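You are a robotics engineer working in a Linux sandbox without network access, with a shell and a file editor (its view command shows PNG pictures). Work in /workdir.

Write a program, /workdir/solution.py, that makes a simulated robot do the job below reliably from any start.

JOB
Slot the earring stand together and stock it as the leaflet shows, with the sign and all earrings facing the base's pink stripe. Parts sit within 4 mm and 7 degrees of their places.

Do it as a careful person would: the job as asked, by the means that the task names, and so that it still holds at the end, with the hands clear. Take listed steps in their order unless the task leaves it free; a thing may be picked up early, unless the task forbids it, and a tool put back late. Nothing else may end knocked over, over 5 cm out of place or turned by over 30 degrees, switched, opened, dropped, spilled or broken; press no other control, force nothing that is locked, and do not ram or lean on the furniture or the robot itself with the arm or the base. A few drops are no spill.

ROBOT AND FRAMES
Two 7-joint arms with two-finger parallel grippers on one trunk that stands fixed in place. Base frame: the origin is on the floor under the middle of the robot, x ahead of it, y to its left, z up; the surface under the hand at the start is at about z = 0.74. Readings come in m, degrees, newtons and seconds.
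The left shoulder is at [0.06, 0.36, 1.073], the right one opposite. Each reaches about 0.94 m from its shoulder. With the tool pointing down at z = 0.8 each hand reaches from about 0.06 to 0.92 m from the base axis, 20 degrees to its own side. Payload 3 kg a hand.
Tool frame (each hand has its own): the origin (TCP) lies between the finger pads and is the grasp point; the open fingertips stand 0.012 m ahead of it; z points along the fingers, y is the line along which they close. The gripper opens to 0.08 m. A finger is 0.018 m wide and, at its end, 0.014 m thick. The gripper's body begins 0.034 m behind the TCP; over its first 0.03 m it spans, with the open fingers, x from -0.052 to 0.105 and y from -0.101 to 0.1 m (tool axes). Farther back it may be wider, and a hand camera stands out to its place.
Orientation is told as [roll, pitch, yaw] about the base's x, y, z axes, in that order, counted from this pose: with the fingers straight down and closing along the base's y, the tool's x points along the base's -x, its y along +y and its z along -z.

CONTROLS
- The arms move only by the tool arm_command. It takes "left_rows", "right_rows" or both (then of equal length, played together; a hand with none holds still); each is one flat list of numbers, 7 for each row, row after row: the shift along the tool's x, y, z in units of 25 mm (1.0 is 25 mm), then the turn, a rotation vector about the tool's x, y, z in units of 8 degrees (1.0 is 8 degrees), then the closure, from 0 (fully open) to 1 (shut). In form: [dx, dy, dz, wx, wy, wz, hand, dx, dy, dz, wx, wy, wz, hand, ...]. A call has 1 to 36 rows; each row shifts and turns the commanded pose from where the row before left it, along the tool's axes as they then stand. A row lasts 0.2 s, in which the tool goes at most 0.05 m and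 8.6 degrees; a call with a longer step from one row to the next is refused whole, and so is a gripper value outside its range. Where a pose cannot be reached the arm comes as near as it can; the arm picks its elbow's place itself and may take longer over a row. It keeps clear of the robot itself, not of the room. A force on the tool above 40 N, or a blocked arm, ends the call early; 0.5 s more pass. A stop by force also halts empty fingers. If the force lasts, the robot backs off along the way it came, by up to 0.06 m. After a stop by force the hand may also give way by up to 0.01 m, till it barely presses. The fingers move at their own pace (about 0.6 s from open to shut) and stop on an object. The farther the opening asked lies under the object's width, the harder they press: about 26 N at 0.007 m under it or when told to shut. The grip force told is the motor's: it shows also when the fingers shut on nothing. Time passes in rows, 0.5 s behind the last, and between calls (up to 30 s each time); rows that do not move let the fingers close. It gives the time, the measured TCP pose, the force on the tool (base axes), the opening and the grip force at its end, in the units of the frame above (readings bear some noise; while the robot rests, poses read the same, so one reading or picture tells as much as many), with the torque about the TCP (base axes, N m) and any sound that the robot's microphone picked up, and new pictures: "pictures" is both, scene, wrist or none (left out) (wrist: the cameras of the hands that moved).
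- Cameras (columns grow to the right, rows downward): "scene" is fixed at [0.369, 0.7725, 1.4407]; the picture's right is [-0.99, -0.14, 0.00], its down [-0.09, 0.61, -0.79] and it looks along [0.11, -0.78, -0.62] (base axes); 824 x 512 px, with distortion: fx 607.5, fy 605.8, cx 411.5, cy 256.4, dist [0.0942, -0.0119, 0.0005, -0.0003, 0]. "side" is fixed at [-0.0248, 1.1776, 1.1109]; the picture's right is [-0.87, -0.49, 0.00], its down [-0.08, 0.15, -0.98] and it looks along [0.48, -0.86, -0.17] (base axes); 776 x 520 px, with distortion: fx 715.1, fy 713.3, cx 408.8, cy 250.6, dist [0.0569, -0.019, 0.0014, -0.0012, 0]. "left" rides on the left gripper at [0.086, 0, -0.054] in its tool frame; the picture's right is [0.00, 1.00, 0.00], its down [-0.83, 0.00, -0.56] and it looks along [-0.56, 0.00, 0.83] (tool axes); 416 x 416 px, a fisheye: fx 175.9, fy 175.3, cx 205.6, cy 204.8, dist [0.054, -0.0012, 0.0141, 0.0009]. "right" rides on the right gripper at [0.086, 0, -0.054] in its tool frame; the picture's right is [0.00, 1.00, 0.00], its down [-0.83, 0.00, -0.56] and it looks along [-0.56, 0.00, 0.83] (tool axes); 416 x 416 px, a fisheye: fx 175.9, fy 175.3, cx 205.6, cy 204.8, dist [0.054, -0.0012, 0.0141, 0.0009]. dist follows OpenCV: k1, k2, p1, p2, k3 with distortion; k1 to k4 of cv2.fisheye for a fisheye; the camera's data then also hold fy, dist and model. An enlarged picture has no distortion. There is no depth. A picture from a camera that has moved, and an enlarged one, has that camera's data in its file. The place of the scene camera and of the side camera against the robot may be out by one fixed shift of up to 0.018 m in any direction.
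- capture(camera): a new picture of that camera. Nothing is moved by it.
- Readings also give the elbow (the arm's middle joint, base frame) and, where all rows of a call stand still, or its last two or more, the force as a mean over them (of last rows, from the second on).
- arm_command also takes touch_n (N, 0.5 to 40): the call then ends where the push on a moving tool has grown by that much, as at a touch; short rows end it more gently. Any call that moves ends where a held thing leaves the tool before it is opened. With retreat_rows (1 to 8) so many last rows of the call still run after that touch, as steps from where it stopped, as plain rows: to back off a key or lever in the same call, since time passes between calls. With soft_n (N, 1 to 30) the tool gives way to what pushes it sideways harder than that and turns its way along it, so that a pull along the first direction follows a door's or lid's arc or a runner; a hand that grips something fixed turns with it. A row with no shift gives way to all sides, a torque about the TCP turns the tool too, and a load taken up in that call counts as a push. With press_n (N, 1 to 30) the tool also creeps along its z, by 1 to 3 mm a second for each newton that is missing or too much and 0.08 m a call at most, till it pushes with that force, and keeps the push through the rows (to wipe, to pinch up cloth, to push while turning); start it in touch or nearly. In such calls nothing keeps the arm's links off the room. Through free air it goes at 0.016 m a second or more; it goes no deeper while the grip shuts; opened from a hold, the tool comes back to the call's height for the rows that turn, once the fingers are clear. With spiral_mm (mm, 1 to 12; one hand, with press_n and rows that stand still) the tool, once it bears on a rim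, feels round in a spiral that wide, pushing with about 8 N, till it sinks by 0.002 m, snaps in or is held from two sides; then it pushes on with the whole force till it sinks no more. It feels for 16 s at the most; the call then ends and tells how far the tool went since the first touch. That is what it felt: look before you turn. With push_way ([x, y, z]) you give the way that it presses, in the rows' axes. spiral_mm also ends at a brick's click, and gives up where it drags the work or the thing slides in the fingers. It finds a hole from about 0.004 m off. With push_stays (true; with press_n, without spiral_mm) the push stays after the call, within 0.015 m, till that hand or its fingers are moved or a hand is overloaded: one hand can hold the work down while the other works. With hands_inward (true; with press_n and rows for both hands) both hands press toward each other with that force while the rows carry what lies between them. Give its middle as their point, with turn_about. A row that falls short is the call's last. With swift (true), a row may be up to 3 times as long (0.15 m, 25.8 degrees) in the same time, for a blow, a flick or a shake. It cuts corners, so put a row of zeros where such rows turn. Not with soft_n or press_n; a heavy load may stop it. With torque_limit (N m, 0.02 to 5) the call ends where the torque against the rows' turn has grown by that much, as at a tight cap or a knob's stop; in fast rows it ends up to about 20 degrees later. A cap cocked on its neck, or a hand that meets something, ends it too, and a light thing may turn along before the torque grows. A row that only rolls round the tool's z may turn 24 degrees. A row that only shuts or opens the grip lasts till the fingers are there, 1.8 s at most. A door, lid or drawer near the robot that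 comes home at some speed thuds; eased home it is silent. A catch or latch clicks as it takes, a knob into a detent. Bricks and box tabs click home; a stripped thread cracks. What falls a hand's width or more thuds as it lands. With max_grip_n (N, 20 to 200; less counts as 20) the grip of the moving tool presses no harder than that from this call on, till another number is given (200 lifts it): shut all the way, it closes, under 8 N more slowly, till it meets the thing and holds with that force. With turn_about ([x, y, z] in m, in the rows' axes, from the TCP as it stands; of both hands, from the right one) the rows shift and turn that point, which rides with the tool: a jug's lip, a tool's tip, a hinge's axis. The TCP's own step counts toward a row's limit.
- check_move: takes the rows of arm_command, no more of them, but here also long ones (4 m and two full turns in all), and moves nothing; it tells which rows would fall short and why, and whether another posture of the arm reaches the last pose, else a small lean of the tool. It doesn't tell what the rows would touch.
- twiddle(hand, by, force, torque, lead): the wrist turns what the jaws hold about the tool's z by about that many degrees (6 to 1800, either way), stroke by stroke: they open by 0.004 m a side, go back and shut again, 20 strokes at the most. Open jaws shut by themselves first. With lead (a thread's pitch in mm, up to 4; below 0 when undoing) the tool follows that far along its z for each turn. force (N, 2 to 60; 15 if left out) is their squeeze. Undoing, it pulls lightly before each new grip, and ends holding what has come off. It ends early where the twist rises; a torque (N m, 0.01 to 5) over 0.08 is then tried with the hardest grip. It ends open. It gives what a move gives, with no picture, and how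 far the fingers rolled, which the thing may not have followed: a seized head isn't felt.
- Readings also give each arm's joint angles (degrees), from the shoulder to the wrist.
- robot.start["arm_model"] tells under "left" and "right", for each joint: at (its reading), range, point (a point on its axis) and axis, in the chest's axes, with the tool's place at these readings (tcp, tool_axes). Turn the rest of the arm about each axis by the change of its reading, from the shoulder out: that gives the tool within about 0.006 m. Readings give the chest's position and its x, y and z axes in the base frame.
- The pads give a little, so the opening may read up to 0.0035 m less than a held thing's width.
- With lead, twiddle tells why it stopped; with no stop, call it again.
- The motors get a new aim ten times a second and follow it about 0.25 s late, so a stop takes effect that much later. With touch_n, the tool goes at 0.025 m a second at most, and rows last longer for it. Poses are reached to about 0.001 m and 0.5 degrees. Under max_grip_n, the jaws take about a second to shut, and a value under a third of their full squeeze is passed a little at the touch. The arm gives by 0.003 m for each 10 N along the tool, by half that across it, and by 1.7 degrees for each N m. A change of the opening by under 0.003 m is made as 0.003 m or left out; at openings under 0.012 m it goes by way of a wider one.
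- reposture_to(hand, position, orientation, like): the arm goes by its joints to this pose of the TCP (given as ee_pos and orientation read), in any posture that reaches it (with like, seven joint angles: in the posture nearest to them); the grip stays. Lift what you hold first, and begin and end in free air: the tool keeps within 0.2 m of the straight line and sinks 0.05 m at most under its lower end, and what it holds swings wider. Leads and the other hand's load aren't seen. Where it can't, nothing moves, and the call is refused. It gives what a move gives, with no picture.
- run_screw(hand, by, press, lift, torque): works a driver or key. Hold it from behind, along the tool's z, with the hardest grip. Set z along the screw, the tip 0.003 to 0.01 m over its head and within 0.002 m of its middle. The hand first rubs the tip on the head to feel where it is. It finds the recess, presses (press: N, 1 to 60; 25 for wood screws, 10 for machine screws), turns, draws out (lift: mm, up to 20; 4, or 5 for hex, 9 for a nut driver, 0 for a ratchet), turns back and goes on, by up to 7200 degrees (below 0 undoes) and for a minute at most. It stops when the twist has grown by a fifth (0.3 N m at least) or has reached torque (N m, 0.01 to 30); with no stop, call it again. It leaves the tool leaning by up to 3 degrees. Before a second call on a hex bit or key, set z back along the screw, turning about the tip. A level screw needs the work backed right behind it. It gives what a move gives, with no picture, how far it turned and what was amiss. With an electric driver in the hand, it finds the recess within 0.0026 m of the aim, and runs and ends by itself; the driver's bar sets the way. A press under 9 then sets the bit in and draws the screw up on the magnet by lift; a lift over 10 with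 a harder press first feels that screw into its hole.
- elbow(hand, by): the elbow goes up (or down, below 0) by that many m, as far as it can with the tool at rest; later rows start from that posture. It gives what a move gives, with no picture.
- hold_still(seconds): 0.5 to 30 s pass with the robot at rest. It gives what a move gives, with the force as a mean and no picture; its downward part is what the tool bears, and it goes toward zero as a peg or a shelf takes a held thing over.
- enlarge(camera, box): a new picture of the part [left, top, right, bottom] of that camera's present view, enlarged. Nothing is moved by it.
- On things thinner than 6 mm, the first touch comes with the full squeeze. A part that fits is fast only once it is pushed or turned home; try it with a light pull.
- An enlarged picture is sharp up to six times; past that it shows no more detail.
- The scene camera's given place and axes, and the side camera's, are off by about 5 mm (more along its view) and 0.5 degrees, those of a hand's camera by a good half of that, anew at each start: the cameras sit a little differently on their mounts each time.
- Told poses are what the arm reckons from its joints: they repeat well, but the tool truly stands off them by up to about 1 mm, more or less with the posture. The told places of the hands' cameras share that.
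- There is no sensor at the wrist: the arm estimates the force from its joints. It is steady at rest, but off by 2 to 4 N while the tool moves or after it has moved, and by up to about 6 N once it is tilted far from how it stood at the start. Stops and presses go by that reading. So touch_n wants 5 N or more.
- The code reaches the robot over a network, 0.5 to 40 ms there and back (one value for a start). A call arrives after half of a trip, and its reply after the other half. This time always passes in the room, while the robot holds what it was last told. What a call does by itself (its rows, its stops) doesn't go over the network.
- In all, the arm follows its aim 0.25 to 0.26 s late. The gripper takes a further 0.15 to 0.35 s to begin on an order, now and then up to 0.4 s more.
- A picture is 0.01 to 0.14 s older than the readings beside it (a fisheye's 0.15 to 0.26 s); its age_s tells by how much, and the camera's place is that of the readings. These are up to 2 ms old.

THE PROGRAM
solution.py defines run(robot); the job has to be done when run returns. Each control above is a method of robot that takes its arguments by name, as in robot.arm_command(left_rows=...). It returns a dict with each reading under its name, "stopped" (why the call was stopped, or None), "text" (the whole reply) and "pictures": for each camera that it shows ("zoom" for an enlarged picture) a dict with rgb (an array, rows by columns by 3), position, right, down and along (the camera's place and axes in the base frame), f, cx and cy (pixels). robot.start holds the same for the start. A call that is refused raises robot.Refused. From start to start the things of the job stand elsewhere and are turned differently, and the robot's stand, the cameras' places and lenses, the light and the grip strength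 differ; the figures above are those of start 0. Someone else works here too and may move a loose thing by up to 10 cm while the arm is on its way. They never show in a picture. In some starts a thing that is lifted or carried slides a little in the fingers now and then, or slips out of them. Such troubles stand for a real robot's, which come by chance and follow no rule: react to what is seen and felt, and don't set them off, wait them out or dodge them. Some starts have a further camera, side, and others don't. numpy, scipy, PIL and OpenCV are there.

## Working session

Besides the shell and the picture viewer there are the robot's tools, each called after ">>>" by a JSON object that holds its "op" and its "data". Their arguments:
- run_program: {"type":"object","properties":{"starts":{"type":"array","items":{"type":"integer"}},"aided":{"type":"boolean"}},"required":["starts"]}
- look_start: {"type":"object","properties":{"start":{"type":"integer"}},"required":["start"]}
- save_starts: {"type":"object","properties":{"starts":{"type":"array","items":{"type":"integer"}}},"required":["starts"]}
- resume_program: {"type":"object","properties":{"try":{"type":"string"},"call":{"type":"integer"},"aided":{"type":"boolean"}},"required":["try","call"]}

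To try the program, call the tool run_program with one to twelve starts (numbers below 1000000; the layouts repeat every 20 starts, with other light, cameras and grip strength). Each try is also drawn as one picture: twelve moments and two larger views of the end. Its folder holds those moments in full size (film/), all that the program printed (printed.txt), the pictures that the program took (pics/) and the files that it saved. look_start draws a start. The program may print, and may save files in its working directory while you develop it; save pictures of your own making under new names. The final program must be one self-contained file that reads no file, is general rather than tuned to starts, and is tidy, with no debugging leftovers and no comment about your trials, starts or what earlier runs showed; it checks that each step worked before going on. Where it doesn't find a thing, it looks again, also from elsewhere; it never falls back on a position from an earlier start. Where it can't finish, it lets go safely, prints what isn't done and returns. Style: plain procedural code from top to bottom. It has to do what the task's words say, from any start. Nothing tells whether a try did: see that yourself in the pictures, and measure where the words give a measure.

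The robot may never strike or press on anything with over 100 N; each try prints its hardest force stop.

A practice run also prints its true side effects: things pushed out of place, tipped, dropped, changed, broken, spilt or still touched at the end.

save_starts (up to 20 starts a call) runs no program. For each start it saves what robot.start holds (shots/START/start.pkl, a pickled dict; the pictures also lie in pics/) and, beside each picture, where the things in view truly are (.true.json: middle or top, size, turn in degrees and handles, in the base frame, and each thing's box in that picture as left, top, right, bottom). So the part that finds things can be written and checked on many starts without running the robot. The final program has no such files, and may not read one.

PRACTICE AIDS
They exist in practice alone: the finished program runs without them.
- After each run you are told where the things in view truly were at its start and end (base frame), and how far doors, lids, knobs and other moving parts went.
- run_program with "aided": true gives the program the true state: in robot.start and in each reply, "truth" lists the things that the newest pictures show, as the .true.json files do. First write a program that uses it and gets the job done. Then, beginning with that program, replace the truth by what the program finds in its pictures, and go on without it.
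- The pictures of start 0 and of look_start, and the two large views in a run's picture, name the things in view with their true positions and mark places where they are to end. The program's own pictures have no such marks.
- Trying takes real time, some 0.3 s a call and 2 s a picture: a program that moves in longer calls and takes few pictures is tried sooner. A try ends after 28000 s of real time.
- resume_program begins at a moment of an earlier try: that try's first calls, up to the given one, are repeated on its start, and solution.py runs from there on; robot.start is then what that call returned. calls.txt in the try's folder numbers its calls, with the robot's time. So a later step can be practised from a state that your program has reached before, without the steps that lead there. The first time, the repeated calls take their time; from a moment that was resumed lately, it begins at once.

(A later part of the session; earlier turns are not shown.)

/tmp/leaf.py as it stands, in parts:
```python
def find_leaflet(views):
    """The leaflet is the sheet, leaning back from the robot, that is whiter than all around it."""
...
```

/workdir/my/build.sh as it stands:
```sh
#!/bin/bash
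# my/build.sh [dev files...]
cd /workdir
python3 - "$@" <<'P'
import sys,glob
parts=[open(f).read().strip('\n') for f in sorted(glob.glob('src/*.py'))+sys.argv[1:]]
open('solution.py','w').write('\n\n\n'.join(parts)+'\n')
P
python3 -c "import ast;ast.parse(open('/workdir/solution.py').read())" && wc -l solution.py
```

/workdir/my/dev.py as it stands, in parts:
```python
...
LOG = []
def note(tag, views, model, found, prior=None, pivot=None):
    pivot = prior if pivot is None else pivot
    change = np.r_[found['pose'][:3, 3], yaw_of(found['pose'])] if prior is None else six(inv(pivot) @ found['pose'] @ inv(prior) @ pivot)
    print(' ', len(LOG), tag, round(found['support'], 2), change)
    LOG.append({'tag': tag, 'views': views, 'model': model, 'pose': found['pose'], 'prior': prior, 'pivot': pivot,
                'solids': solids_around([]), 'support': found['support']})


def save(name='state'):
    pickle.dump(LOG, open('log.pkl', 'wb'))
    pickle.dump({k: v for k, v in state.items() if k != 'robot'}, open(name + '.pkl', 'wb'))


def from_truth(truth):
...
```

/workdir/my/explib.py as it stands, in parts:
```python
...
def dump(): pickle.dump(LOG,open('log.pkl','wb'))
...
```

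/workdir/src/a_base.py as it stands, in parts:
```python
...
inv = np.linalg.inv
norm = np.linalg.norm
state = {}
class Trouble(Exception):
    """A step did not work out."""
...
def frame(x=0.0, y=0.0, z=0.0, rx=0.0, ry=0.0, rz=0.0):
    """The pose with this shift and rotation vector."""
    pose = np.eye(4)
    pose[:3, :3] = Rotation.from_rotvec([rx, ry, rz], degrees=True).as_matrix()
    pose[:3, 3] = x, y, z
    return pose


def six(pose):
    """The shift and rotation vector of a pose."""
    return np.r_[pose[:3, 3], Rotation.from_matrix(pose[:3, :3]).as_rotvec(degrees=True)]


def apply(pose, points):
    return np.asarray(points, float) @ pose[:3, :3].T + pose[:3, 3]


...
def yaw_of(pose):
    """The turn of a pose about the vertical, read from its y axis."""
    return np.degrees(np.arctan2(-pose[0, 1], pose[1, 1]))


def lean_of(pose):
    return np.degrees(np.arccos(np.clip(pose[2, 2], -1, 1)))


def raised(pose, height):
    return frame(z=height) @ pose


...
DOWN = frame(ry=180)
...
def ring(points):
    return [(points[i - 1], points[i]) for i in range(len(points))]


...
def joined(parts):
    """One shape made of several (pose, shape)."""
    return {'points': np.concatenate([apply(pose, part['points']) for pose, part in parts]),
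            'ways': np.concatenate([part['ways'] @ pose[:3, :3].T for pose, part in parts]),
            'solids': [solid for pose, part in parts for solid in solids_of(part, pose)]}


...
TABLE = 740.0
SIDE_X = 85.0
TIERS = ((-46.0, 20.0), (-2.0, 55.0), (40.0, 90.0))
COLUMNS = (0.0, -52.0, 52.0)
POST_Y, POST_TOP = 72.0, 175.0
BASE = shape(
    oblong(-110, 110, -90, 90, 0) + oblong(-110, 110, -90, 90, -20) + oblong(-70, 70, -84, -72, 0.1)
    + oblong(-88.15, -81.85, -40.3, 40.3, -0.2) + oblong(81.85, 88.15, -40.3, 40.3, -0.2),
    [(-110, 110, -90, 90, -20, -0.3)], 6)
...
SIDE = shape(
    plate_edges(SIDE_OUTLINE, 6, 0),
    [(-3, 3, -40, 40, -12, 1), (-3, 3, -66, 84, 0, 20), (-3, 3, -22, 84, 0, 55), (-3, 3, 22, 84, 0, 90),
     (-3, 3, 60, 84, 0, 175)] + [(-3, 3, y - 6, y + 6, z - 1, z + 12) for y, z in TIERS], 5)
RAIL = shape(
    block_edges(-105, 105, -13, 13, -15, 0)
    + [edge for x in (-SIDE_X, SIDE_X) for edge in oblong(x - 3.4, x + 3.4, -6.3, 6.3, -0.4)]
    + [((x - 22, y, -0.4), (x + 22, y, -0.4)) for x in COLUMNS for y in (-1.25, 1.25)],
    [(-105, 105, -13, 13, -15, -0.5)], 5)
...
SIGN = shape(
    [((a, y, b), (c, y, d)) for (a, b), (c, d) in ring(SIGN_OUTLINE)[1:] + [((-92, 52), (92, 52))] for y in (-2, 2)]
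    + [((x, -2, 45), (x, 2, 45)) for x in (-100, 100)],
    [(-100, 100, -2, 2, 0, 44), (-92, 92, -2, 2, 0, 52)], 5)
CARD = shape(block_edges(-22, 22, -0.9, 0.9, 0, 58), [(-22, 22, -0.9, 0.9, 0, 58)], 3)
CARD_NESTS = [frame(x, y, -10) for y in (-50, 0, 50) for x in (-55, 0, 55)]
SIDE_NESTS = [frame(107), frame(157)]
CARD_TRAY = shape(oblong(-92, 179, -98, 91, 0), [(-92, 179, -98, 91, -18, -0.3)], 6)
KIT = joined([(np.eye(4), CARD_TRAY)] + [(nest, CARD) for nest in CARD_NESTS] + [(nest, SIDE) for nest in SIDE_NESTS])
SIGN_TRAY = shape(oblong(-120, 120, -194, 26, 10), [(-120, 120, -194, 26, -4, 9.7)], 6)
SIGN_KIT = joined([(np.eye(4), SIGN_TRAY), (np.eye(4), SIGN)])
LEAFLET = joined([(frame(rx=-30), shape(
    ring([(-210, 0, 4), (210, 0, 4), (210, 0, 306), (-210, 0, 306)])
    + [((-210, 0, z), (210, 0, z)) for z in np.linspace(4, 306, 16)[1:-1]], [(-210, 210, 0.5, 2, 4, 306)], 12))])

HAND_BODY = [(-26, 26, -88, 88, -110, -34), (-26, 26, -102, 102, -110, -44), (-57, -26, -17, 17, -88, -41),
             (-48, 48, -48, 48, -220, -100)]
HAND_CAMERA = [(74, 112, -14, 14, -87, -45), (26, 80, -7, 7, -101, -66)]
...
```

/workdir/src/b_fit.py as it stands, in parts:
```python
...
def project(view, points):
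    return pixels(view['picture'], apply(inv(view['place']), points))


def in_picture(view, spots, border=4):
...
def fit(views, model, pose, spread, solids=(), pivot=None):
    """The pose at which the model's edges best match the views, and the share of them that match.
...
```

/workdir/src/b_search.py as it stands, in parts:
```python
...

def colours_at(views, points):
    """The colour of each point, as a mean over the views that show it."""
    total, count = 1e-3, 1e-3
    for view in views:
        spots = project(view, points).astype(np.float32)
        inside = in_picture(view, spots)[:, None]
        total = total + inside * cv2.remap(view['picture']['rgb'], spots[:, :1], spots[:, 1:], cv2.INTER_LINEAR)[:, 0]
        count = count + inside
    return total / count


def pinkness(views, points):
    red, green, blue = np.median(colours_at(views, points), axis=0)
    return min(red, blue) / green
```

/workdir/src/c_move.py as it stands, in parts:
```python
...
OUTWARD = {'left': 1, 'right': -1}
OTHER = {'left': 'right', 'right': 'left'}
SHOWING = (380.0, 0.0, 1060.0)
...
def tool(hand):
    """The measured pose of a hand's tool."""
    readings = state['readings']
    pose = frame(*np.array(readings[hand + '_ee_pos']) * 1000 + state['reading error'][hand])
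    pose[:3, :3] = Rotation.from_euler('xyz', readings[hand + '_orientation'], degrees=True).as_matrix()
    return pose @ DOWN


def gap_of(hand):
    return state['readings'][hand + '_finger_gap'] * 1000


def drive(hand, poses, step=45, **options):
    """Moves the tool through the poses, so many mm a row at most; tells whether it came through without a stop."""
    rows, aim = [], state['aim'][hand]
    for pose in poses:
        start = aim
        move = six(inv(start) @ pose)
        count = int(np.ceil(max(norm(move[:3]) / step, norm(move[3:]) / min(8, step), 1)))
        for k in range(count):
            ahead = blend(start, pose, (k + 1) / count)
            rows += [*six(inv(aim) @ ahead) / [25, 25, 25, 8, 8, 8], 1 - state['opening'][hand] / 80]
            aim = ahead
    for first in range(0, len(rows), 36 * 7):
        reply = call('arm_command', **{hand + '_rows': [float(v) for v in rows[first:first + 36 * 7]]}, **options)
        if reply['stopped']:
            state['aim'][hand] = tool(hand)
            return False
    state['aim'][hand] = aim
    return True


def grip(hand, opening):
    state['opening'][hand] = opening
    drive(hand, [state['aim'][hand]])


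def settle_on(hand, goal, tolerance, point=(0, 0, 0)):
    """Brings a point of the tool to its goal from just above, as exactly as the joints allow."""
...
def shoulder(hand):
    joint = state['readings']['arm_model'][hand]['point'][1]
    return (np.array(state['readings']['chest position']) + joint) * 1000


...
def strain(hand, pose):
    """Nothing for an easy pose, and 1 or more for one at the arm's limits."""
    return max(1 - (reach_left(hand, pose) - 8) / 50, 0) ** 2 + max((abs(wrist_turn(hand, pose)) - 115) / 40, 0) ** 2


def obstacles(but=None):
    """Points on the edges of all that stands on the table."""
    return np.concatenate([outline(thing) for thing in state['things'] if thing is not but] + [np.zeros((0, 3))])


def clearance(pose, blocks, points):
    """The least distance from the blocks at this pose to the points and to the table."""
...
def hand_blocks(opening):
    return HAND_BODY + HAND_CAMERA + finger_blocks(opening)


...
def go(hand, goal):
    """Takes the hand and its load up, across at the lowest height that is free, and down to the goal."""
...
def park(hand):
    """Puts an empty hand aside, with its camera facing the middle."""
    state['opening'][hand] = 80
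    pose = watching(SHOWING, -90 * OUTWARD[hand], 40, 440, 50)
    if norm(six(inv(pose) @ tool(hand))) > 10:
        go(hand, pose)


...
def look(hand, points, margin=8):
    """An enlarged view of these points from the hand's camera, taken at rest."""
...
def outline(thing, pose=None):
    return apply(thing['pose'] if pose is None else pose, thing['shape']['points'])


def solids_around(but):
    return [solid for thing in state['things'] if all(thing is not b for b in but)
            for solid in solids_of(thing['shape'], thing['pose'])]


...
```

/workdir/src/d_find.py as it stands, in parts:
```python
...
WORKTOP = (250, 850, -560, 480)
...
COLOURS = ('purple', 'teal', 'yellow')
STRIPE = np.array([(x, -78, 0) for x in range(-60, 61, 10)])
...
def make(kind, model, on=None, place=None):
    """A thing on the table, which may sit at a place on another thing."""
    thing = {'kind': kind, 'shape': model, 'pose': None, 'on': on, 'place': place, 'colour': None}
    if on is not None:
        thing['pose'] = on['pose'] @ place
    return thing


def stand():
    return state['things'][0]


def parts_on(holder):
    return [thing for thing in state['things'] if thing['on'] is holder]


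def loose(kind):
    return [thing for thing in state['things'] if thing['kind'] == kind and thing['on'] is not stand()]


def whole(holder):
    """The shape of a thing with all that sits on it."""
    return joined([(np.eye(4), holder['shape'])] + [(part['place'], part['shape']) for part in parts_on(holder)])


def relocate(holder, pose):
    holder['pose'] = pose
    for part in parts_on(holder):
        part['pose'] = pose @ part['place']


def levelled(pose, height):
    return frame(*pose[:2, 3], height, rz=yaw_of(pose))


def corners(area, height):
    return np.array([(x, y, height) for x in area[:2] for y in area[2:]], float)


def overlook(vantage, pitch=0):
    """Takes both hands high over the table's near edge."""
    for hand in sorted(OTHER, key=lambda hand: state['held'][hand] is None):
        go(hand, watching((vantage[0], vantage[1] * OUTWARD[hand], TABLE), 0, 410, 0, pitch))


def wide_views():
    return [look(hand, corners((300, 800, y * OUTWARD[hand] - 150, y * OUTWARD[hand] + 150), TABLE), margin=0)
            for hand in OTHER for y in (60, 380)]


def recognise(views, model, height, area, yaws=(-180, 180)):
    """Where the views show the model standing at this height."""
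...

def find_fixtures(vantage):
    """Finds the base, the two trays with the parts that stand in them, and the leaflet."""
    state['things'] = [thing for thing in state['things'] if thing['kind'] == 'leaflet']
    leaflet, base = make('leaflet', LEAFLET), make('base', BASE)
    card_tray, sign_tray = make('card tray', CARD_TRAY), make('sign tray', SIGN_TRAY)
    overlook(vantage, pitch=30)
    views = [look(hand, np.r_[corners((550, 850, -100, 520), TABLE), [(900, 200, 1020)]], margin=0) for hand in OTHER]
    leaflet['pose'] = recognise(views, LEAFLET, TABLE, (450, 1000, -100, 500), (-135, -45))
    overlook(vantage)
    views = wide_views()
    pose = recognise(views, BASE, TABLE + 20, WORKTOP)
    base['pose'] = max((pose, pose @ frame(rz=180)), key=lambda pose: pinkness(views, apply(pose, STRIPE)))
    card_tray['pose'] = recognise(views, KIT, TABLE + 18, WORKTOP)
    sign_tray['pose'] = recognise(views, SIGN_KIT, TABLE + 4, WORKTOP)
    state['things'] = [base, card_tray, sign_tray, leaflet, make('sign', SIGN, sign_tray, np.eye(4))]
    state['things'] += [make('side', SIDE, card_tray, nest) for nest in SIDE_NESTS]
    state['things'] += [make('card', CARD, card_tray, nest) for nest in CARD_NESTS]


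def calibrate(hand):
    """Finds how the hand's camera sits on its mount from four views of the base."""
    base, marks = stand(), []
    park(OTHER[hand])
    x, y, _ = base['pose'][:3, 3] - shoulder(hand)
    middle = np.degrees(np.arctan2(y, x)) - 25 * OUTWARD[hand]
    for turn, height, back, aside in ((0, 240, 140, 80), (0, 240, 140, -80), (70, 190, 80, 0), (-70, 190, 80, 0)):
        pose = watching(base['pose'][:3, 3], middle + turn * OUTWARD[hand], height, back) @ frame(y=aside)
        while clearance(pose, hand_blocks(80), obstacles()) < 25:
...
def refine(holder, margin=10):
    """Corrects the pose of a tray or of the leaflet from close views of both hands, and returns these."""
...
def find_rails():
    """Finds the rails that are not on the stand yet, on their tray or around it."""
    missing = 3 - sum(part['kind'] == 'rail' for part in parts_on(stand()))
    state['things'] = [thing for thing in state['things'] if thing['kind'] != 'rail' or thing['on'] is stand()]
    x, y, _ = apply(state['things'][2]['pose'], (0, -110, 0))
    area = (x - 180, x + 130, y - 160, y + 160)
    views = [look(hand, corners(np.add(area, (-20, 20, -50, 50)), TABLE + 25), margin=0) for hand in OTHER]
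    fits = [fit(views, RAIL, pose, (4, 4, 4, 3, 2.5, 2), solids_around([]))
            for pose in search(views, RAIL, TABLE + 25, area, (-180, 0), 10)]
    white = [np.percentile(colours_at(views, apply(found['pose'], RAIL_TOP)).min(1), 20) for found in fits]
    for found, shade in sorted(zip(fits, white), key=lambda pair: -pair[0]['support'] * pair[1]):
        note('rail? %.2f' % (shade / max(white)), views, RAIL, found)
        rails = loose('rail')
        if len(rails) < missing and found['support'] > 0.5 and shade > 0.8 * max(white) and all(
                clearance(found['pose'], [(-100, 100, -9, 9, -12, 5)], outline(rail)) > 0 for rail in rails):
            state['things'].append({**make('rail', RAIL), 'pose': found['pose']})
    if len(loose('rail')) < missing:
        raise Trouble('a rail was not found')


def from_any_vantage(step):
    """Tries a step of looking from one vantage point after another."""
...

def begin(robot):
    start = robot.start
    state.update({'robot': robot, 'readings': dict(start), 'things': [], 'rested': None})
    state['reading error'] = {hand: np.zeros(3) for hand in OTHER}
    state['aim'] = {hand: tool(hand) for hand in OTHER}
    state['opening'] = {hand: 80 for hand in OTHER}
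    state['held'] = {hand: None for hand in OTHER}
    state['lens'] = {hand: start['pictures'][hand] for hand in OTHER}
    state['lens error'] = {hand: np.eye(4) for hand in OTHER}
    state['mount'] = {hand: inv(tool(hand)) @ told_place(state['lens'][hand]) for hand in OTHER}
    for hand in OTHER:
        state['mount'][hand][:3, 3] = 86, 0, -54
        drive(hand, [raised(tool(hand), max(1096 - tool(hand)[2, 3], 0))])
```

```bash
cd /workdir && python - <<'EOF'
s=open('src/a_base.py').read()
s=s.replace("[((-210, 0, z), (210, 0, z)) for z in np.linspace(4, 306, 16)[1:-1]]","[((-205, 1, z), (205, 1, z)) for z in range(20, 300, 15)]")
open('src/a_base.py','w').write(s)

s=open('src/b_search.py').read()
a=s.index("def colours_at"); b=s.index("def pinkness")
s=s[:a]+'''def colours_at(views, points):
    """The colour of each point, as a mean over the views that show it."""
    total, count = 1e-3, 1e-3
    for view in views:
        spots = project(view, points.reshape(len(points), -1, 3)).astype(np.float32)
        inside = in_picture(view, spots)[..., None]
        total = total + inside * cv2.remap(view['picture']['rgb'], spots[..., 0], spots[..., 1], cv2.INTER_LINEAR)
        count = count + inside
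    return (total / count).reshape(points.shape)


'''+s[b:]
open('src/b_search.py','w').write(s)

s=open('src/d_find.py').read()
a=s.index("def find_fixtures"); b=s.index("def calibrate")
s=s[:a]+'''def find_leaflet(vantage):
    """The leaflet is the sheet, leaning back from the robot, that is whiter than all around it."""
    def rim(inset):
        x, low, high = 210 - inset, 4 + inset, 306 - inset
        edges = ring([(-x, 0, low), (x, 0, low), (x, 0, high), (-x, 0, high)])
        return apply(frame(rx=-30), [np.linspace(a, b, 8, endpoint=False) for a, b in edges]).reshape(-1, 3)

    overlook(vantage, pitch=30)
    views = [look(hand, np.r_[corners((550, 850, -100, 520), TABLE), [(900, 200, 1020)]], margin=0) for hand in OTHER]
    spots = np.stack(np.meshgrid(np.arange(450, 1000, 8), np.arange(-150, 500, 12), [TABLE]), -1).reshape(-1, 1, 3)
    peaks = []
    for yaw in np.arange(-135, -45, 3):
        inner, outer = (colours_at(views, spots + apply(frame(rz=yaw), rim(inset))).min(-1) for inset in (10, -14))
        contrast = np.clip(inner - outer, -20, 30).mean(1)
        peaks.append((contrast.max(), yaw, contrast.argmax()))
    _, yaw, index = max(peaks)
    found = fit(views, LEAFLET, frame(*spots[index, 0], rz=yaw), (10, 8, 1, 0.1, 0.1, 2.5))
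    note('leaflet', views, LEAFLET, found)
    if found['support'] < 0.4:
        raise Trouble('the leaflet was not found')
    return {**make('leaflet', LEAFLET), 'pose': levelled(found['pose'], TABLE)}


def find_fixtures(vantage):
    """Finds the leaflet, the base, and the two trays with the parts that stand in them."""
    leaflet, base = find_leaflet(vantage), make('base', BASE)
    card_tray, sign_tray = make('card tray', CARD_TRAY), make('sign tray', SIGN_TRAY)
    overlook(vantage)
    views = wide_views()
    pose = recognise(views, BASE, TABLE + 20, WORKTOP)
    base['pose'] = max((pose, pose @ frame(rz=180)), key=lambda pose: pinkness(views, apply(pose, STRIPE)))
    card_tray['pose'] = recognise(views, KIT, TABLE + 18, WORKTOP)
    sign_tray['pose'] = recognise(views, SIGN_KIT, TABLE + 4, WORKTOP)
    state['things'] = [base, card_tray, sign_tray, leaflet, make('sign', SIGN, sign_tray, np.eye(4))]
    state['things'] += [make('side', SIDE, card_tray, nest) for nest in SIDE_NESTS]
    state['things'] += [make('card', CARD, card_tray, nest) for nest in CARD_NESTS]


'''+s[b:]
s=s.replace('''            state['things'].append({**make('rail', RAIL), 'pose': found['pose']})''','''            flat = lean_of(found['pose']) < 6 and abs(found['pose'][2, 3] - TABLE - 29) < 2
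            state['things'].append({**make('rail', RAIL), 'pose': levelled(found['pose'], TABLE + 29) if flat else found['pose']})''')
s=s.replace('''def begin(robot):''','''def survey_again(vantage):
    """Finds the stand and the loose rails anew, for when they may have been moved."""
    overlook(vantage)
    x, y, _ = stand()['pose'][:3, 3]
    area, yaw = (x - 130, x + 130, y - 130, y + 130), yaw_of(stand()['pose'])
    views = [look(hand, corners(np.add(area, (-100, 100, -100, 100)), TABLE), margin=0) for hand in OTHER]
    relocate(stand(), recognise(views, whole(stand()), TABLE + 20, area, (yaw - 60, yaw + 60)))
    refine(stand())
    if sum(part['kind'] == 'rail' for part in parts_on(stand())) < 3:
        find_rails()


def begin(robot):''')
s=s.replace('''    missing = 3 - sum(part['kind'] == 'rail' for part in parts_on(stand()))
    state['things'] = [thing for thing in state['things'] if thing['kind'] != 'rail' or thing['on'] is stand()]
''','''    state['things'] = [thing for thing in state['things'] if thing['kind'] != 'rail' or thing['on'] is not None]
    missing = 3 - sum(thing['kind'] == 'rail' for thing in state['things'])
''')
s=s.replace('''    return [thing for thing in state['things'] if thing['kind'] == kind and thing['on'] is not stand()]''','''    return [thing for thing in state['things'] if thing['kind'] == kind and thing['on'] is not stand() and thing['on'] != 'hand']''')
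open('src/d_find.py','w').write(s)

s=open('src/c_move.py').read()
s=s.replace('''        if reply['stopped']:
''','''        if reply['stopped']:
            print('STOP', hand, reply['stopped'], six(tool(hand) @ DOWN), reply['time'], reply['text'][:300] if 'touch' not in reply['stopped'] else '')
''')
open('src/c_move.py','w').write(s)
EOF
cat > src/e_work.py <<'EOF'
# ---------------------------------------------------------------- choosing and taking a part

KINDS = {
    'side': {'thick': 6, 'opening': 24, 'travel': 12, 'hover': 60, 'spread': (2, 2, 0.7, 0.2, 0.5, 1.5),
             'grips': [frame(0, 72, 152, rz=90)]},
    'rail': {'thick': 26, 'opening': 35, 'travel': 12, 'hover': 55, 'spread': (2, 2, 1, 1, 1, 1.5),
             'grips': [frame(x, 0, z) for z in (0.5, 3, 5) for x in (0, -25, 25, -48, 48, -72, 72, -95, 95)]},
    'sign': {'thick': 4, 'opening': 22, 'travel': 30, 'hover': 45, 'spread': (2, 2, 0.7, 1, 0.1, 1.5),
             'grips': [frame(x, 0, z) for z in (44, 50, 55) for x in (0, -25, 25, -50, 50, -75, 75)]},
    'card': {'thick': 1.8, 'opening': 16, 'travel': 10, 'hover': 35, 'spread': (2, 2, 0.5, 2, 0.2, 1.5),
             'grips': [frame(0, 0, 64)]},
}


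def grasps(thing):
    """The tool poses at which a part can be taken, in its own axes, each with a price."""
    grips = KINDS[thing['kind']]['grips']
    for spot in grips:
        x, _, z = spot[:3, 3] - grips[0][:3, 3]
        for tilt in (0, -12, 12, -24, 24):
            for flip in (0, 180):
                price = (x / 50) ** 2 + z / 6 + (tilt / 20) ** 2 + (flip / 180 if thing['kind'] == 'side' else 0)
                sink = 12 * (1 - np.cos(np.radians(tilt))) - 9 * np.sin(np.radians(abs(tilt))) * (thing['kind'] == 'rail')
                yield spot @ frame(z=-sink, rz=flip) @ DOWN @ frame(ry=tilt), price


def plan(things, holder, places):
    """The easiest way to bring one of the things to one of the places on the holder: hand, thing, grasp and place."""
    options = []
    for thing in things:
        for grasp, price in grasps(thing):
            for hand in OTHER:
                for place in places:
                    poses = thing['pose'] @ grasp, holder['pose'] @ place @ grasp
                    cost = price + 4 * sum(max(strain(hand, pose), strain(hand, raised(pose, 50))) for pose in poses)
                    cost += sum(norm(pose[:2, 3] - shoulder(hand)[:2]) for pose in poses) / 2000
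                    cost += max(-poses[0][1, 3] * OUTWARD[hand] - 100, 0) / 20
                    options.append((cost, hand, thing, grasp, place, poses))
    best, least = None, 20
    for cost, hand, thing, grasp, place, poses in sorted(options, key=lambda option: option[0]):
        if cost >= least:
            break
        points, blocks = obstacles(but=thing), hand_blocks(KINDS[thing['kind']]['opening'])
        room = min(clearance(pose, blocks, points) for pose in poses[:1 if thing['kind'] == 'card' else 2])
        room = min(room, clearance(poses[0], HAND_BODY + HAND_CAMERA, outline(thing)))
        cost += 10 * max(1 - room / 6, 0) ** 2
        if room > 1 and cost < least:
            best, least = (hand, thing, grasp, place), cost
    if best:
        print('PLAN', best[0], best[1]['kind'], round(least, 2), six(best[2] @ DOWN), state['readings']['time'])
    return best


def take(hand, thing, grasp):
    """Looks at the part from close by, grips it and lifts it out of its place."""
    kind = KINDS[thing['kind']]
    park(OTHER[hand])
    state['opening'][hand] = kind['opening']
    goal = thing['pose'] @ grasp
    aside = -40 * np.sign(goal[:2, 1] @ goal[:2, 3])
    go(hand, raised(goal, kind['hover']) @ frame(y=aside))
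    view = look(hand, outline(thing), margin=15)
    found = fit([view], thing['shape'], thing['pose'], kind['spread'], solids_around([thing]))
    note('take', [view], thing['shape'], found, thing['pose'])
    if found['support'] < 0.45:
        raise Trouble('the %s is not where it was' % thing['kind'])
    thing['pose'] = found['pose']
    if thing['kind'] != 'rail':
        foot = apply(thing['pose'], (0, 0, 5))
        thing['pose'] = frame(*foot, rz=yaw_of(thing['pose'])) @ frame(z=-5)
    goal = thing['pose'] @ grasp
    drive(hand, [goal @ frame(z=10 - kind['hover'])] * 2)
    if not drive(hand, [goal], step=5, touch_n=8):
        raise Trouble('the fingers met something')
    settle_on(hand, goal, 0.5)
    grip(hand, 0)
    print('gap', gap_of(hand), six(inv(goal) @ tool(hand)), state['readings'][hand + '_contact_force'])
    if abs(gap_of(hand) - kind['thick'] + 0.4) > 0.8 + kind['thick'] / 15:
        grip(hand, kind['opening'])
        raise Trouble('the %s was missed' % thing['kind'])
    x, _, z, _, tilt, _ = six(inv(tool(hand)) @ thing['pose'] @ grasp)
    thing.update({'hold': frame(x, 0, z, ry=tilt) @ inv(grasp), 'home': thing['pose'], 'on': 'hand'})
    state['held'][hand] = thing
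    drive(hand, [raised(state['aim'][hand], 18)], step=6)


def release(hand, holder, place, opening):
    """Opens the fingers, and takes note that the part now sits at this place on the holder."""
    grip(hand, opening)
    state['held'][hand].update({'on': holder, 'place': place, 'pose': holder['pose'] @ place})
    state['held'][hand] = None


def set_down(hand, pose):
    """Lowers the held part to a pose on its tray, and lets go of it there."""
    thing = state['held'][hand]
    goal = pose @ inv(thing['hold'])
    go(hand, raised(goal, 25))
    settle_on(hand, raised(goal, 16), 0.4)
    drive(hand, [raised(state['aim'][hand], -17)], step=2.5, touch_n=8)
    grip(hand, KINDS[thing['kind']]['opening'])
    thing.update({'on': None, 'pose': pose})
    state['held'][hand] = None
    drive(hand, [raised(state['aim'][hand], 45)], step=15)


def free_a_rail():
    """Moves a rail that can only be gripped near its end to a clear spot of its tray."""
    tray = state['things'][2]
    spots = [frame(0, y, 25, rz=turn) for y in (-55, -80, -110, -140, -170) for turn in (0, 180)]
    for rail in loose('rail'):
        clear = [spot for spot in spots if clearance(tray['pose'] @ spot, [(-105, 105, -40, 40, -12, 30)], obstacles(but=rail)) > 0]
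        choice = plan([rail], tray, clear)
        if choice:
            hand, _, grasp, spot = choice
            take(hand, rail, grasp)
            set_down(hand, tray['pose'] @ spot)
            return
    raise Trouble('no rail can be gripped')


# ---------------------------------------------------------------- measuring how a part is held

def own_fit(view, thing, shift, turn):
    """How a held part sits in the fingers, by the hand's own camera.

    That camera sees a plate edge on: its long edges tell where it is across, its corners where it is along.
    """
    model, pose = thing['shape'], view['tool'] @ thing['hold']
    found = fit([view], model, pose, (0, 0.4, 0, 0.3, 0, 0.4), pivot=view['tool'])
    across = abs(model['ways'] @ thing['hold'][1, :3]) > 0.9
    ends = {**model, 'points': model['points'][across].repeat(3, 0), 'ways': model['ways'][across].repeat(3, 0)}
    along = fit([view], ends, found['pose'], (shift, 0, shift, 0, turn, 0), pivot=view['tool'])
    note('own %.2f' % found['support'], [view], ends, along, pose, view['tool'])
    return inv(view['tool']) @ found['pose'], inv(view['tool']) @ along['pose'], min(found['support'], along['support'])


def measure_hold(hand):
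    """Shows the held part to the other hand's camera, and notes how it sits in the fingers."""
    thing = state['held'][hand]
    park(OTHER[hand])
    middle = apply(thing['hold'], thing['shape']['points'].mean(0))
    go(hand, frame(*SHOWING) @ DOWN @ frame(*-middle))
    points = outline(thing, tool(hand) @ thing['hold'])
    near = look(hand, points)
    far = look(OTHER[hand], points)
    for spread in (3, 8, 20):
        found = fit([far], thing['shape'], near['tool'] @ thing['hold'], (spread, 0, spread, 0, spread, 0), pivot=near['tool'])
        note('far', [far], thing['shape'], found, near['tool'] @ thing['hold'], near['tool'])
        if found['support'] > 0.5:
            break
    else:
        raise Trouble('the %s was not seen in the fingers' % thing['kind'])
    thing['hold'] = inv(near['tool']) @ found['pose']
    _, thing['hold'], thing['support'] = own_fit(near, thing, 1.0, 0.1)


def locate_stand(view, but=None):
    """Corrects the stand's pose from a view of it."""
    parts = [part for part in parts_on(stand()) if part['kind'] in ('side', 'rail') and part is not but]
    model = joined([(np.eye(4), BASE)] + [(part['place'], part['shape']) for part in parts])
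    found = fit([view], model, stand()['pose'], (2, 2, 0.7, 0.05, 0.05, 0.7), solids_around(parts + [stand()]))
    note('stand', [view], model, found, stand()['pose'])
    if found['support'] < 0.4:
        raise Trouble('the stand is not where it was')
    relocate(stand(), found['pose'])


def hover(hand, pose_of, points):
    """Takes the held part to a pose above its place, checks how it is held, and looks at these points of the stand."""
    thing = state['held'][hand]
    for attempt in range(3):
        go(hand, pose_of() @ inv(thing['hold']))
        view = look(hand, np.r_[outline(thing, pose_of()), points], margin=20)
        hold, slid, support = own_fit(view, thing, 0.7, 0.1)
        if attempt == 2 or support > 0.6 * thing['support'] and norm((slid - hold)[:3, 3]) < 0.8:
            break
        print('SLID?')
        measure_hold(hand)
    thing['hold'], thing['pose'] = hold, view['tool'] @ hold
    locate_stand(view)
    return view


# ---------------------------------------------------------------- putting parts into the stand

SLOT_DEPTH = 10
LOOSE = 6
NUDGES = (0, 0, -0.6, 0.6, -1.2, 1.2)


def put(hand, place):
    """Lowers a side, a rail or the sign into its place and lets go of it."""
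    thing = state['held'][hand]
    kind = KINDS[thing['kind']]
    for nudge in NUDGES:
        hover(hand, lambda: raised(stand()['pose'] @ place, kind['travel'] + 10), outline(thing, stand()['pose'] @ place))
        goal = stand()['pose'] @ place @ inv(thing['hold']) @ frame(nudge)
        settle_on(hand, raised(goal, kind['travel'] + 2.5), 0.3, thing['hold'][:3, 3])
        print('settled', six(inv(stand()['pose'] @ place) @ tool(hand) @ thing['hold']))
        through = drive(hand, [raised(state['aim'][hand], -kind['travel'] - 2.5)], step=2.5, touch_n=8)
        off = six(inv(stand()['pose'] @ place) @ tool(hand) @ thing['hold'])
        print('down', through, off, state['readings'][hand + '_contact_force'], state['readings']['time'])
        if off[2] < 3:
            release(hand, stand(), place, kind['thick'] + 9)
            drive(hand, [raised(state['aim'][hand], 45)], step=15)
            return
        print('MISS')
    raise Trouble('the %s does not go in' % thing['kind'])


def card_entry(slot, lean):
    """The pose of a card that leans forward by so much, with its lower edge as deep in the slot as it will go."""
    depth = min(1.2 + 0.45 / np.tan(np.radians(lean)), 5)
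    return slot @ frame(z=-1, rx=lean) @ frame(z=1 - depth)


def card_finish(slot, hold, lean):
    """The tool pose at which the tip of the opened front finger has pushed a card upright in its slot."""
    tip = apply(inv(hold), (0, 0, 12))[2]
    return slot @ frame(0, -0.7, 58 - SLOT_DEPTH - 3.5, rx=lean) @ frame(0, LOOSE / 2, -tip) @ inv(hold)


def least_lean(pose_at, points):
    for lean in np.arange(3, 35.0):
        if all(clearance(raised(pose_at(lean), up), hand_blocks(LOOSE), points) > 2.5 for up in (0, 5, 10, 15, 25)):
            return lean
    raise Trouble('there is no room for the hand')


def put_card(hand, place):
    """Sets a card into its slot leaning forward, so that the hand clears the sign, and pushes it upright till it drops."""
    card = state['held'][hand]
    points = np.concatenate([outline(thing) for thing in state['things'] if thing['kind'] != 'side' and thing is not card])
    rail = min((part for part in parts_on(stand()) if part['kind'] == 'rail'), key=lambda part: abs(part['place'][1, 3] - place[1, 3]))

    def slot():
        return rail['pose'] @ inv(rail['place']) @ place @ frame(z=SLOT_DEPTH)

    def lean():
        return least_lean(lambda angle: card_entry(slot(), angle) @ inv(card['hold']), points)

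    for nudge in NUDGES:
        view = hover(hand, lambda: raised(card_entry(slot(), lean()), 14), outline(rail))
        found = fit([view], RAIL, rail['pose'], (0.25, 0.25, 0.1, 0.05, 0.02, 0.1), solids_around([rail]))
        note('rail', [view], RAIL, found, rail['pose'])
        rail['pose'] = found['pose']
        angle = lean()
        entry = card_entry(slot() @ frame(nudge), angle)
        depth = slot()[2, 3] - entry[2, 3]
        settle_on(hand, raised(entry, depth + 2.5) @ inv(card['hold']), 0.3, card['hold'][:3, 3])
        above = (tool(hand) @ card['hold'] - entry)[2, 3]
        print('lean', angle, 'settled', six(inv(entry) @ raised(tool(hand), -above) @ card['hold']), state['readings'][hand + '_contact_force'])
        through = drive(hand, [raised(state['aim'][hand], -above - 0.3)], step=1.5, touch_n=8)
        off = six(inv(entry) @ tool(hand) @ card['hold'])
        print('down', through, round(depth, 1), off, state['readings'][hand + '_contact_force'], state['readings']['time'])
        if off[2] < depth - 1.2:
            break
        print('MISS')
    else:
        raise Trouble('the card does not go in')
    release(hand, stand(), place, LOOSE)
    bias = inv(tool(hand)) @ state['aim'][hand]
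    if angle > 4:
        last = least_lean(lambda angle: card_finish(slot(), card['hold'], angle), points)
        drive(hand, [card_finish(slot(), card['hold'], max(last, angle)) @ bias], step=2.5)
    drive(hand, [state['aim'][hand] @ frame(z=-25)], step=8)
    drive(hand, [frame(*slot()[:3, 1] * -45) @ state['aim'][hand] @ frame(z=-10)])


def seated(hand, thing):
    """Whether the hand's camera shows the part all the way down in its place."""
    view = look(hand, outline(thing), margin=20)
    locate_stand(view, thing)
    spread = (1.5, 0.5, 3, 2, 4, 0.5) if thing['kind'] == 'card' else (1, 1, 2, 1, 1, 1)
    found = fit([view], thing['shape'], thing['pose'], spread, solids_around([thing]))
    note('after', [view], thing['shape'], found, thing['pose'])
    off = six(inv(thing['pose']) @ found['pose'])
    return found['support'] > 0.4 and norm(off[:3]) < 3 and norm(off[3:]) < 6


# ---------------------------------------------------------------- the job

def leaflet_steps():
    """The parts in the order of the leaflet: name, kind, colour, and the poses on the stand that will do."""
    steps = [('a side', 'side', None, [frame(x)]) for x in (-SIDE_X, SIDE_X)]
    steps += [('a rail', 'rail', None, [frame(0, y, z + 15, rz=turn) for turn in (0, 180)]) for y, z in TIERS]
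    steps += [('the sign', 'sign', None, [frame(0, POST_Y, POST_TOP - 30)])]
    return steps + [('a %s card' % colour, 'card', colour, [frame(x, y, z + 15 - SLOT_DEPTH)])
                    for colour, (y, z) in zip(COLOURS, TIERS[::-1]) for x in COLUMNS]


def fit_part(kind, colour, places):
    """Brings one part to its place, and tries again where something goes amiss."""
    choice = None
    for attempt in range(4):
        try:
            if attempt:
                from_any_vantage(survey_again)
            if not any(state['held'].values()):
                parts = [part for part in loose(kind) if part['colour'] == colour]
                choice = plan(parts, stand(), places)
                if not choice and kind == 'rail':
                    free_a_rail()
                    choice = plan(parts, stand(), places)
                if not choice:
                    raise Trouble('the %s cannot be reached' % kind)
                take(*choice[:3])
            hand, thing, _, place = choice
            measure_hold(hand)
            (put_card if kind == 'card' else put)(hand, place)
            if not seated(hand, thing):
                print('NOT SEATED')
            return
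        except Trouble as trouble:
            print('TROUBLE', trouble)
            save('trouble%d' % len(LOG))
            if attempt == 3:
                raise


def run(robot):
    begin(robot)
    steps = leaflet_steps()
    try:
        from_any_vantage(survey)
        while steps:
            fit_part(*steps[0][1:])
            steps.pop(0)
            save('state%d' % len(steps), False)
    except (Trouble, robot.Refused) as trouble:
        print('Stopped, because %s. Not done: %s.' % (trouble, ', '.join(step[0] for step in steps)))
    finally:
        save()
    overlook((250, 480))
EOF
python - <<'EOF'
s=open('/workdir/my/dev.py').read()
s=s.replace("""def save(name='state'):
    pickle.dump(LOG, open('log.pkl', 'wb'))""","""def save(name='state', log=True):
    if log:
        pickle.dump(LOG, open('log.pkl', 'wb'))
    print('SAVE', name, state['readings']['time'])""")
s=s.replace("""'solids': solids_around([]), ""","")
open('/workdir/my/dev.py','w').write(s)
EOF
cat > my/p1.py <<'EOF'
exec(open('my/dv.py').read()); exec(open('my/dev.py').read())
import json
class R: pass
for s in map(int,sys.argv[1:]):
    st=pickle.load(open(f'shots/{s}/start.pkl','rb'))
    truth={}
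    for f in glob.glob(f'shots/{s}/pics/*.true.json'):
        for t in json.load(open(f))['things']: truth[(t['name'],tuple(t['centre']))]=t
    th=from_truth(list(truth.values()))
    state.update({'readings':dict(st),'held':{'left':None,'right':None}})
    base=[t for t in th if t['kind']=='base'][0]; sign=[t for t in th if t['kind']=='sign'][0]
    cards=[t for t in th if t['kind']=='card']; c=np.mean([t['pose'][:3,3] for t in cards],0)
    state['things']=[base,{**make('card tray',CARD_TRAY),'pose':frame(c[0],c[1],758,rz=yaw_of(cards[0]['pose']))},{**make('sign tray',SIGN_TRAY),'pose':sign['pose']}]+[t for t in th if t is not base]
    print('---',s,[t['tilt'] for t in th if t['kind']=='rail'])
    for name,kind,colour,places in leaflet_steps()[:6]:
        t0=time.time()
        ch=plan([p for p in loose(kind) if p['colour']==colour],base,places)
        if not ch: print('NONE',kind); ch=(0,loose(kind)[0],0,places[0])
        ch[1].update({'on':base,'place':ch[3],'pose':base['pose']@ch[3]})
        if time.time()-t0>3: print('   slow',time.time()-t0)
EOF
python my/p1.py 0 5 11 13 19 2>&1 | cut -c1-100; my/build.sh my/dev.py
```

```text
--- 0 [0, 0, 0]
PLAN right side 0.56 [  0.  72. 152.   0.  -0.  90.] 0.0
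PLAN right side 0.52 [  0.  72. 152.   0.  -0.  90.] 0.0
PLAN left rail 0.5 [ 0.   0.   0.5  0.  -0.   0. ] 0.0
PLAN left rail 0.53 [ 0.   0.   0.5  0.  -0.   0. ] 0.0
PLAN left rail 0.99 [ 0.  0.  3.  0. -0.  0.] 0.0
PLAN left sign 0.58 [ 0.  0. 44.  0. -0.  0.] 0.0
--- 5 [0, 0, 0]
PLAN right side 1.06 [  0.    72.   151.74   9.42  -9.42  89.64] 0.0
PLAN right side 0.66 [  0.  72. 152.   0.  -0.  90.] 0.0
PLAN left rail 0.56 [ 0.   0.   0.5  0.  -0.   0. ] 0.0
PLAN left rail 0.62 [ 0.   0.   0.5  0.  -0.   0. ] 0.0
PLAN left rail 1.57 [-48.    0.    0.5   0.   -0.    0. ] 0.0
PLAN left sign 1.02 [-25.   0.  44.   0.  -0.   0.] 0.0
--- 11 [12, 0, 0]
PLAN right side 0.5 [  0.  72. 152.   0.  -0.  90.] 0.0
PLAN right side 0.57 [  0.  72. 152.   0.  -0.  90.] 0.0
PLAN left rail 0.68 [ 25.    0.    0.5   0.   -0.  180. ] 0.0
PLAN left rail 4.29 [ 48.    0.    0.5   0.   -0.  180. ] 0.0
PLAN left rail 0.45 [ 0.   0.   0.5  0.  -0.   0. ] 0.0
PLAN left sign 2.06 [-25.   0.  44.   0.  -0. 180.] 0.0
--- 13 [22, 0, 0]
PLAN right side 0.56 [  0.  72. 152.   0.  -0.  90.] 0.0
PLAN right side 0.62 [  0.  72. 152.   0.  -0.  90.] 0.0
PLAN left rail 0.56 [  0.    0.    0.5   0.   -0.  180. ] 0.0
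PLAN left rail 0.57 [ 0.   0.   0.5  0.  -0.   0. ] 0.0
NONE rail
PLAN left sign 0.6 [ 0.  0. 44.  0. -0.  0.] 0.0
--- 19 [0, 0, 0]
PLAN right side 3.11 [  0.  72. 152.   0.  -0.  90.] 0.0
PLAN right side 3.62 [  0.  72. 152.   0.  -0.  90.] 0.0
PLAN left rail 0.59 [ 0.   0.   0.5  0.  -0.   0. ] 0.0
PLAN left rail 1.07 [ 0.  0.  3.  0. -0.  0.] 0.0
PLAN left rail 2.05 [ 48.   0.   3.   0.  -0. 180.] 0.0
PLAN left sign 0.69 [ 0.  0. 44.  0. -0.  0.] 0.0
1172 solution.py
```

```bash
cd /workdir && python - <<'EOF'
s=open('/workdir/my/dev.py').read()
s=s.replace("""'support': found['support']})""","""'support': found['support'], 'truth': state['readings'].get('truth'), 'time': state['readings']['time']})""")
open('/workdir/my/dev.py','w').write(s)
EOF
my/build.sh my/dev.py
```

```text
1172 solution.py
```

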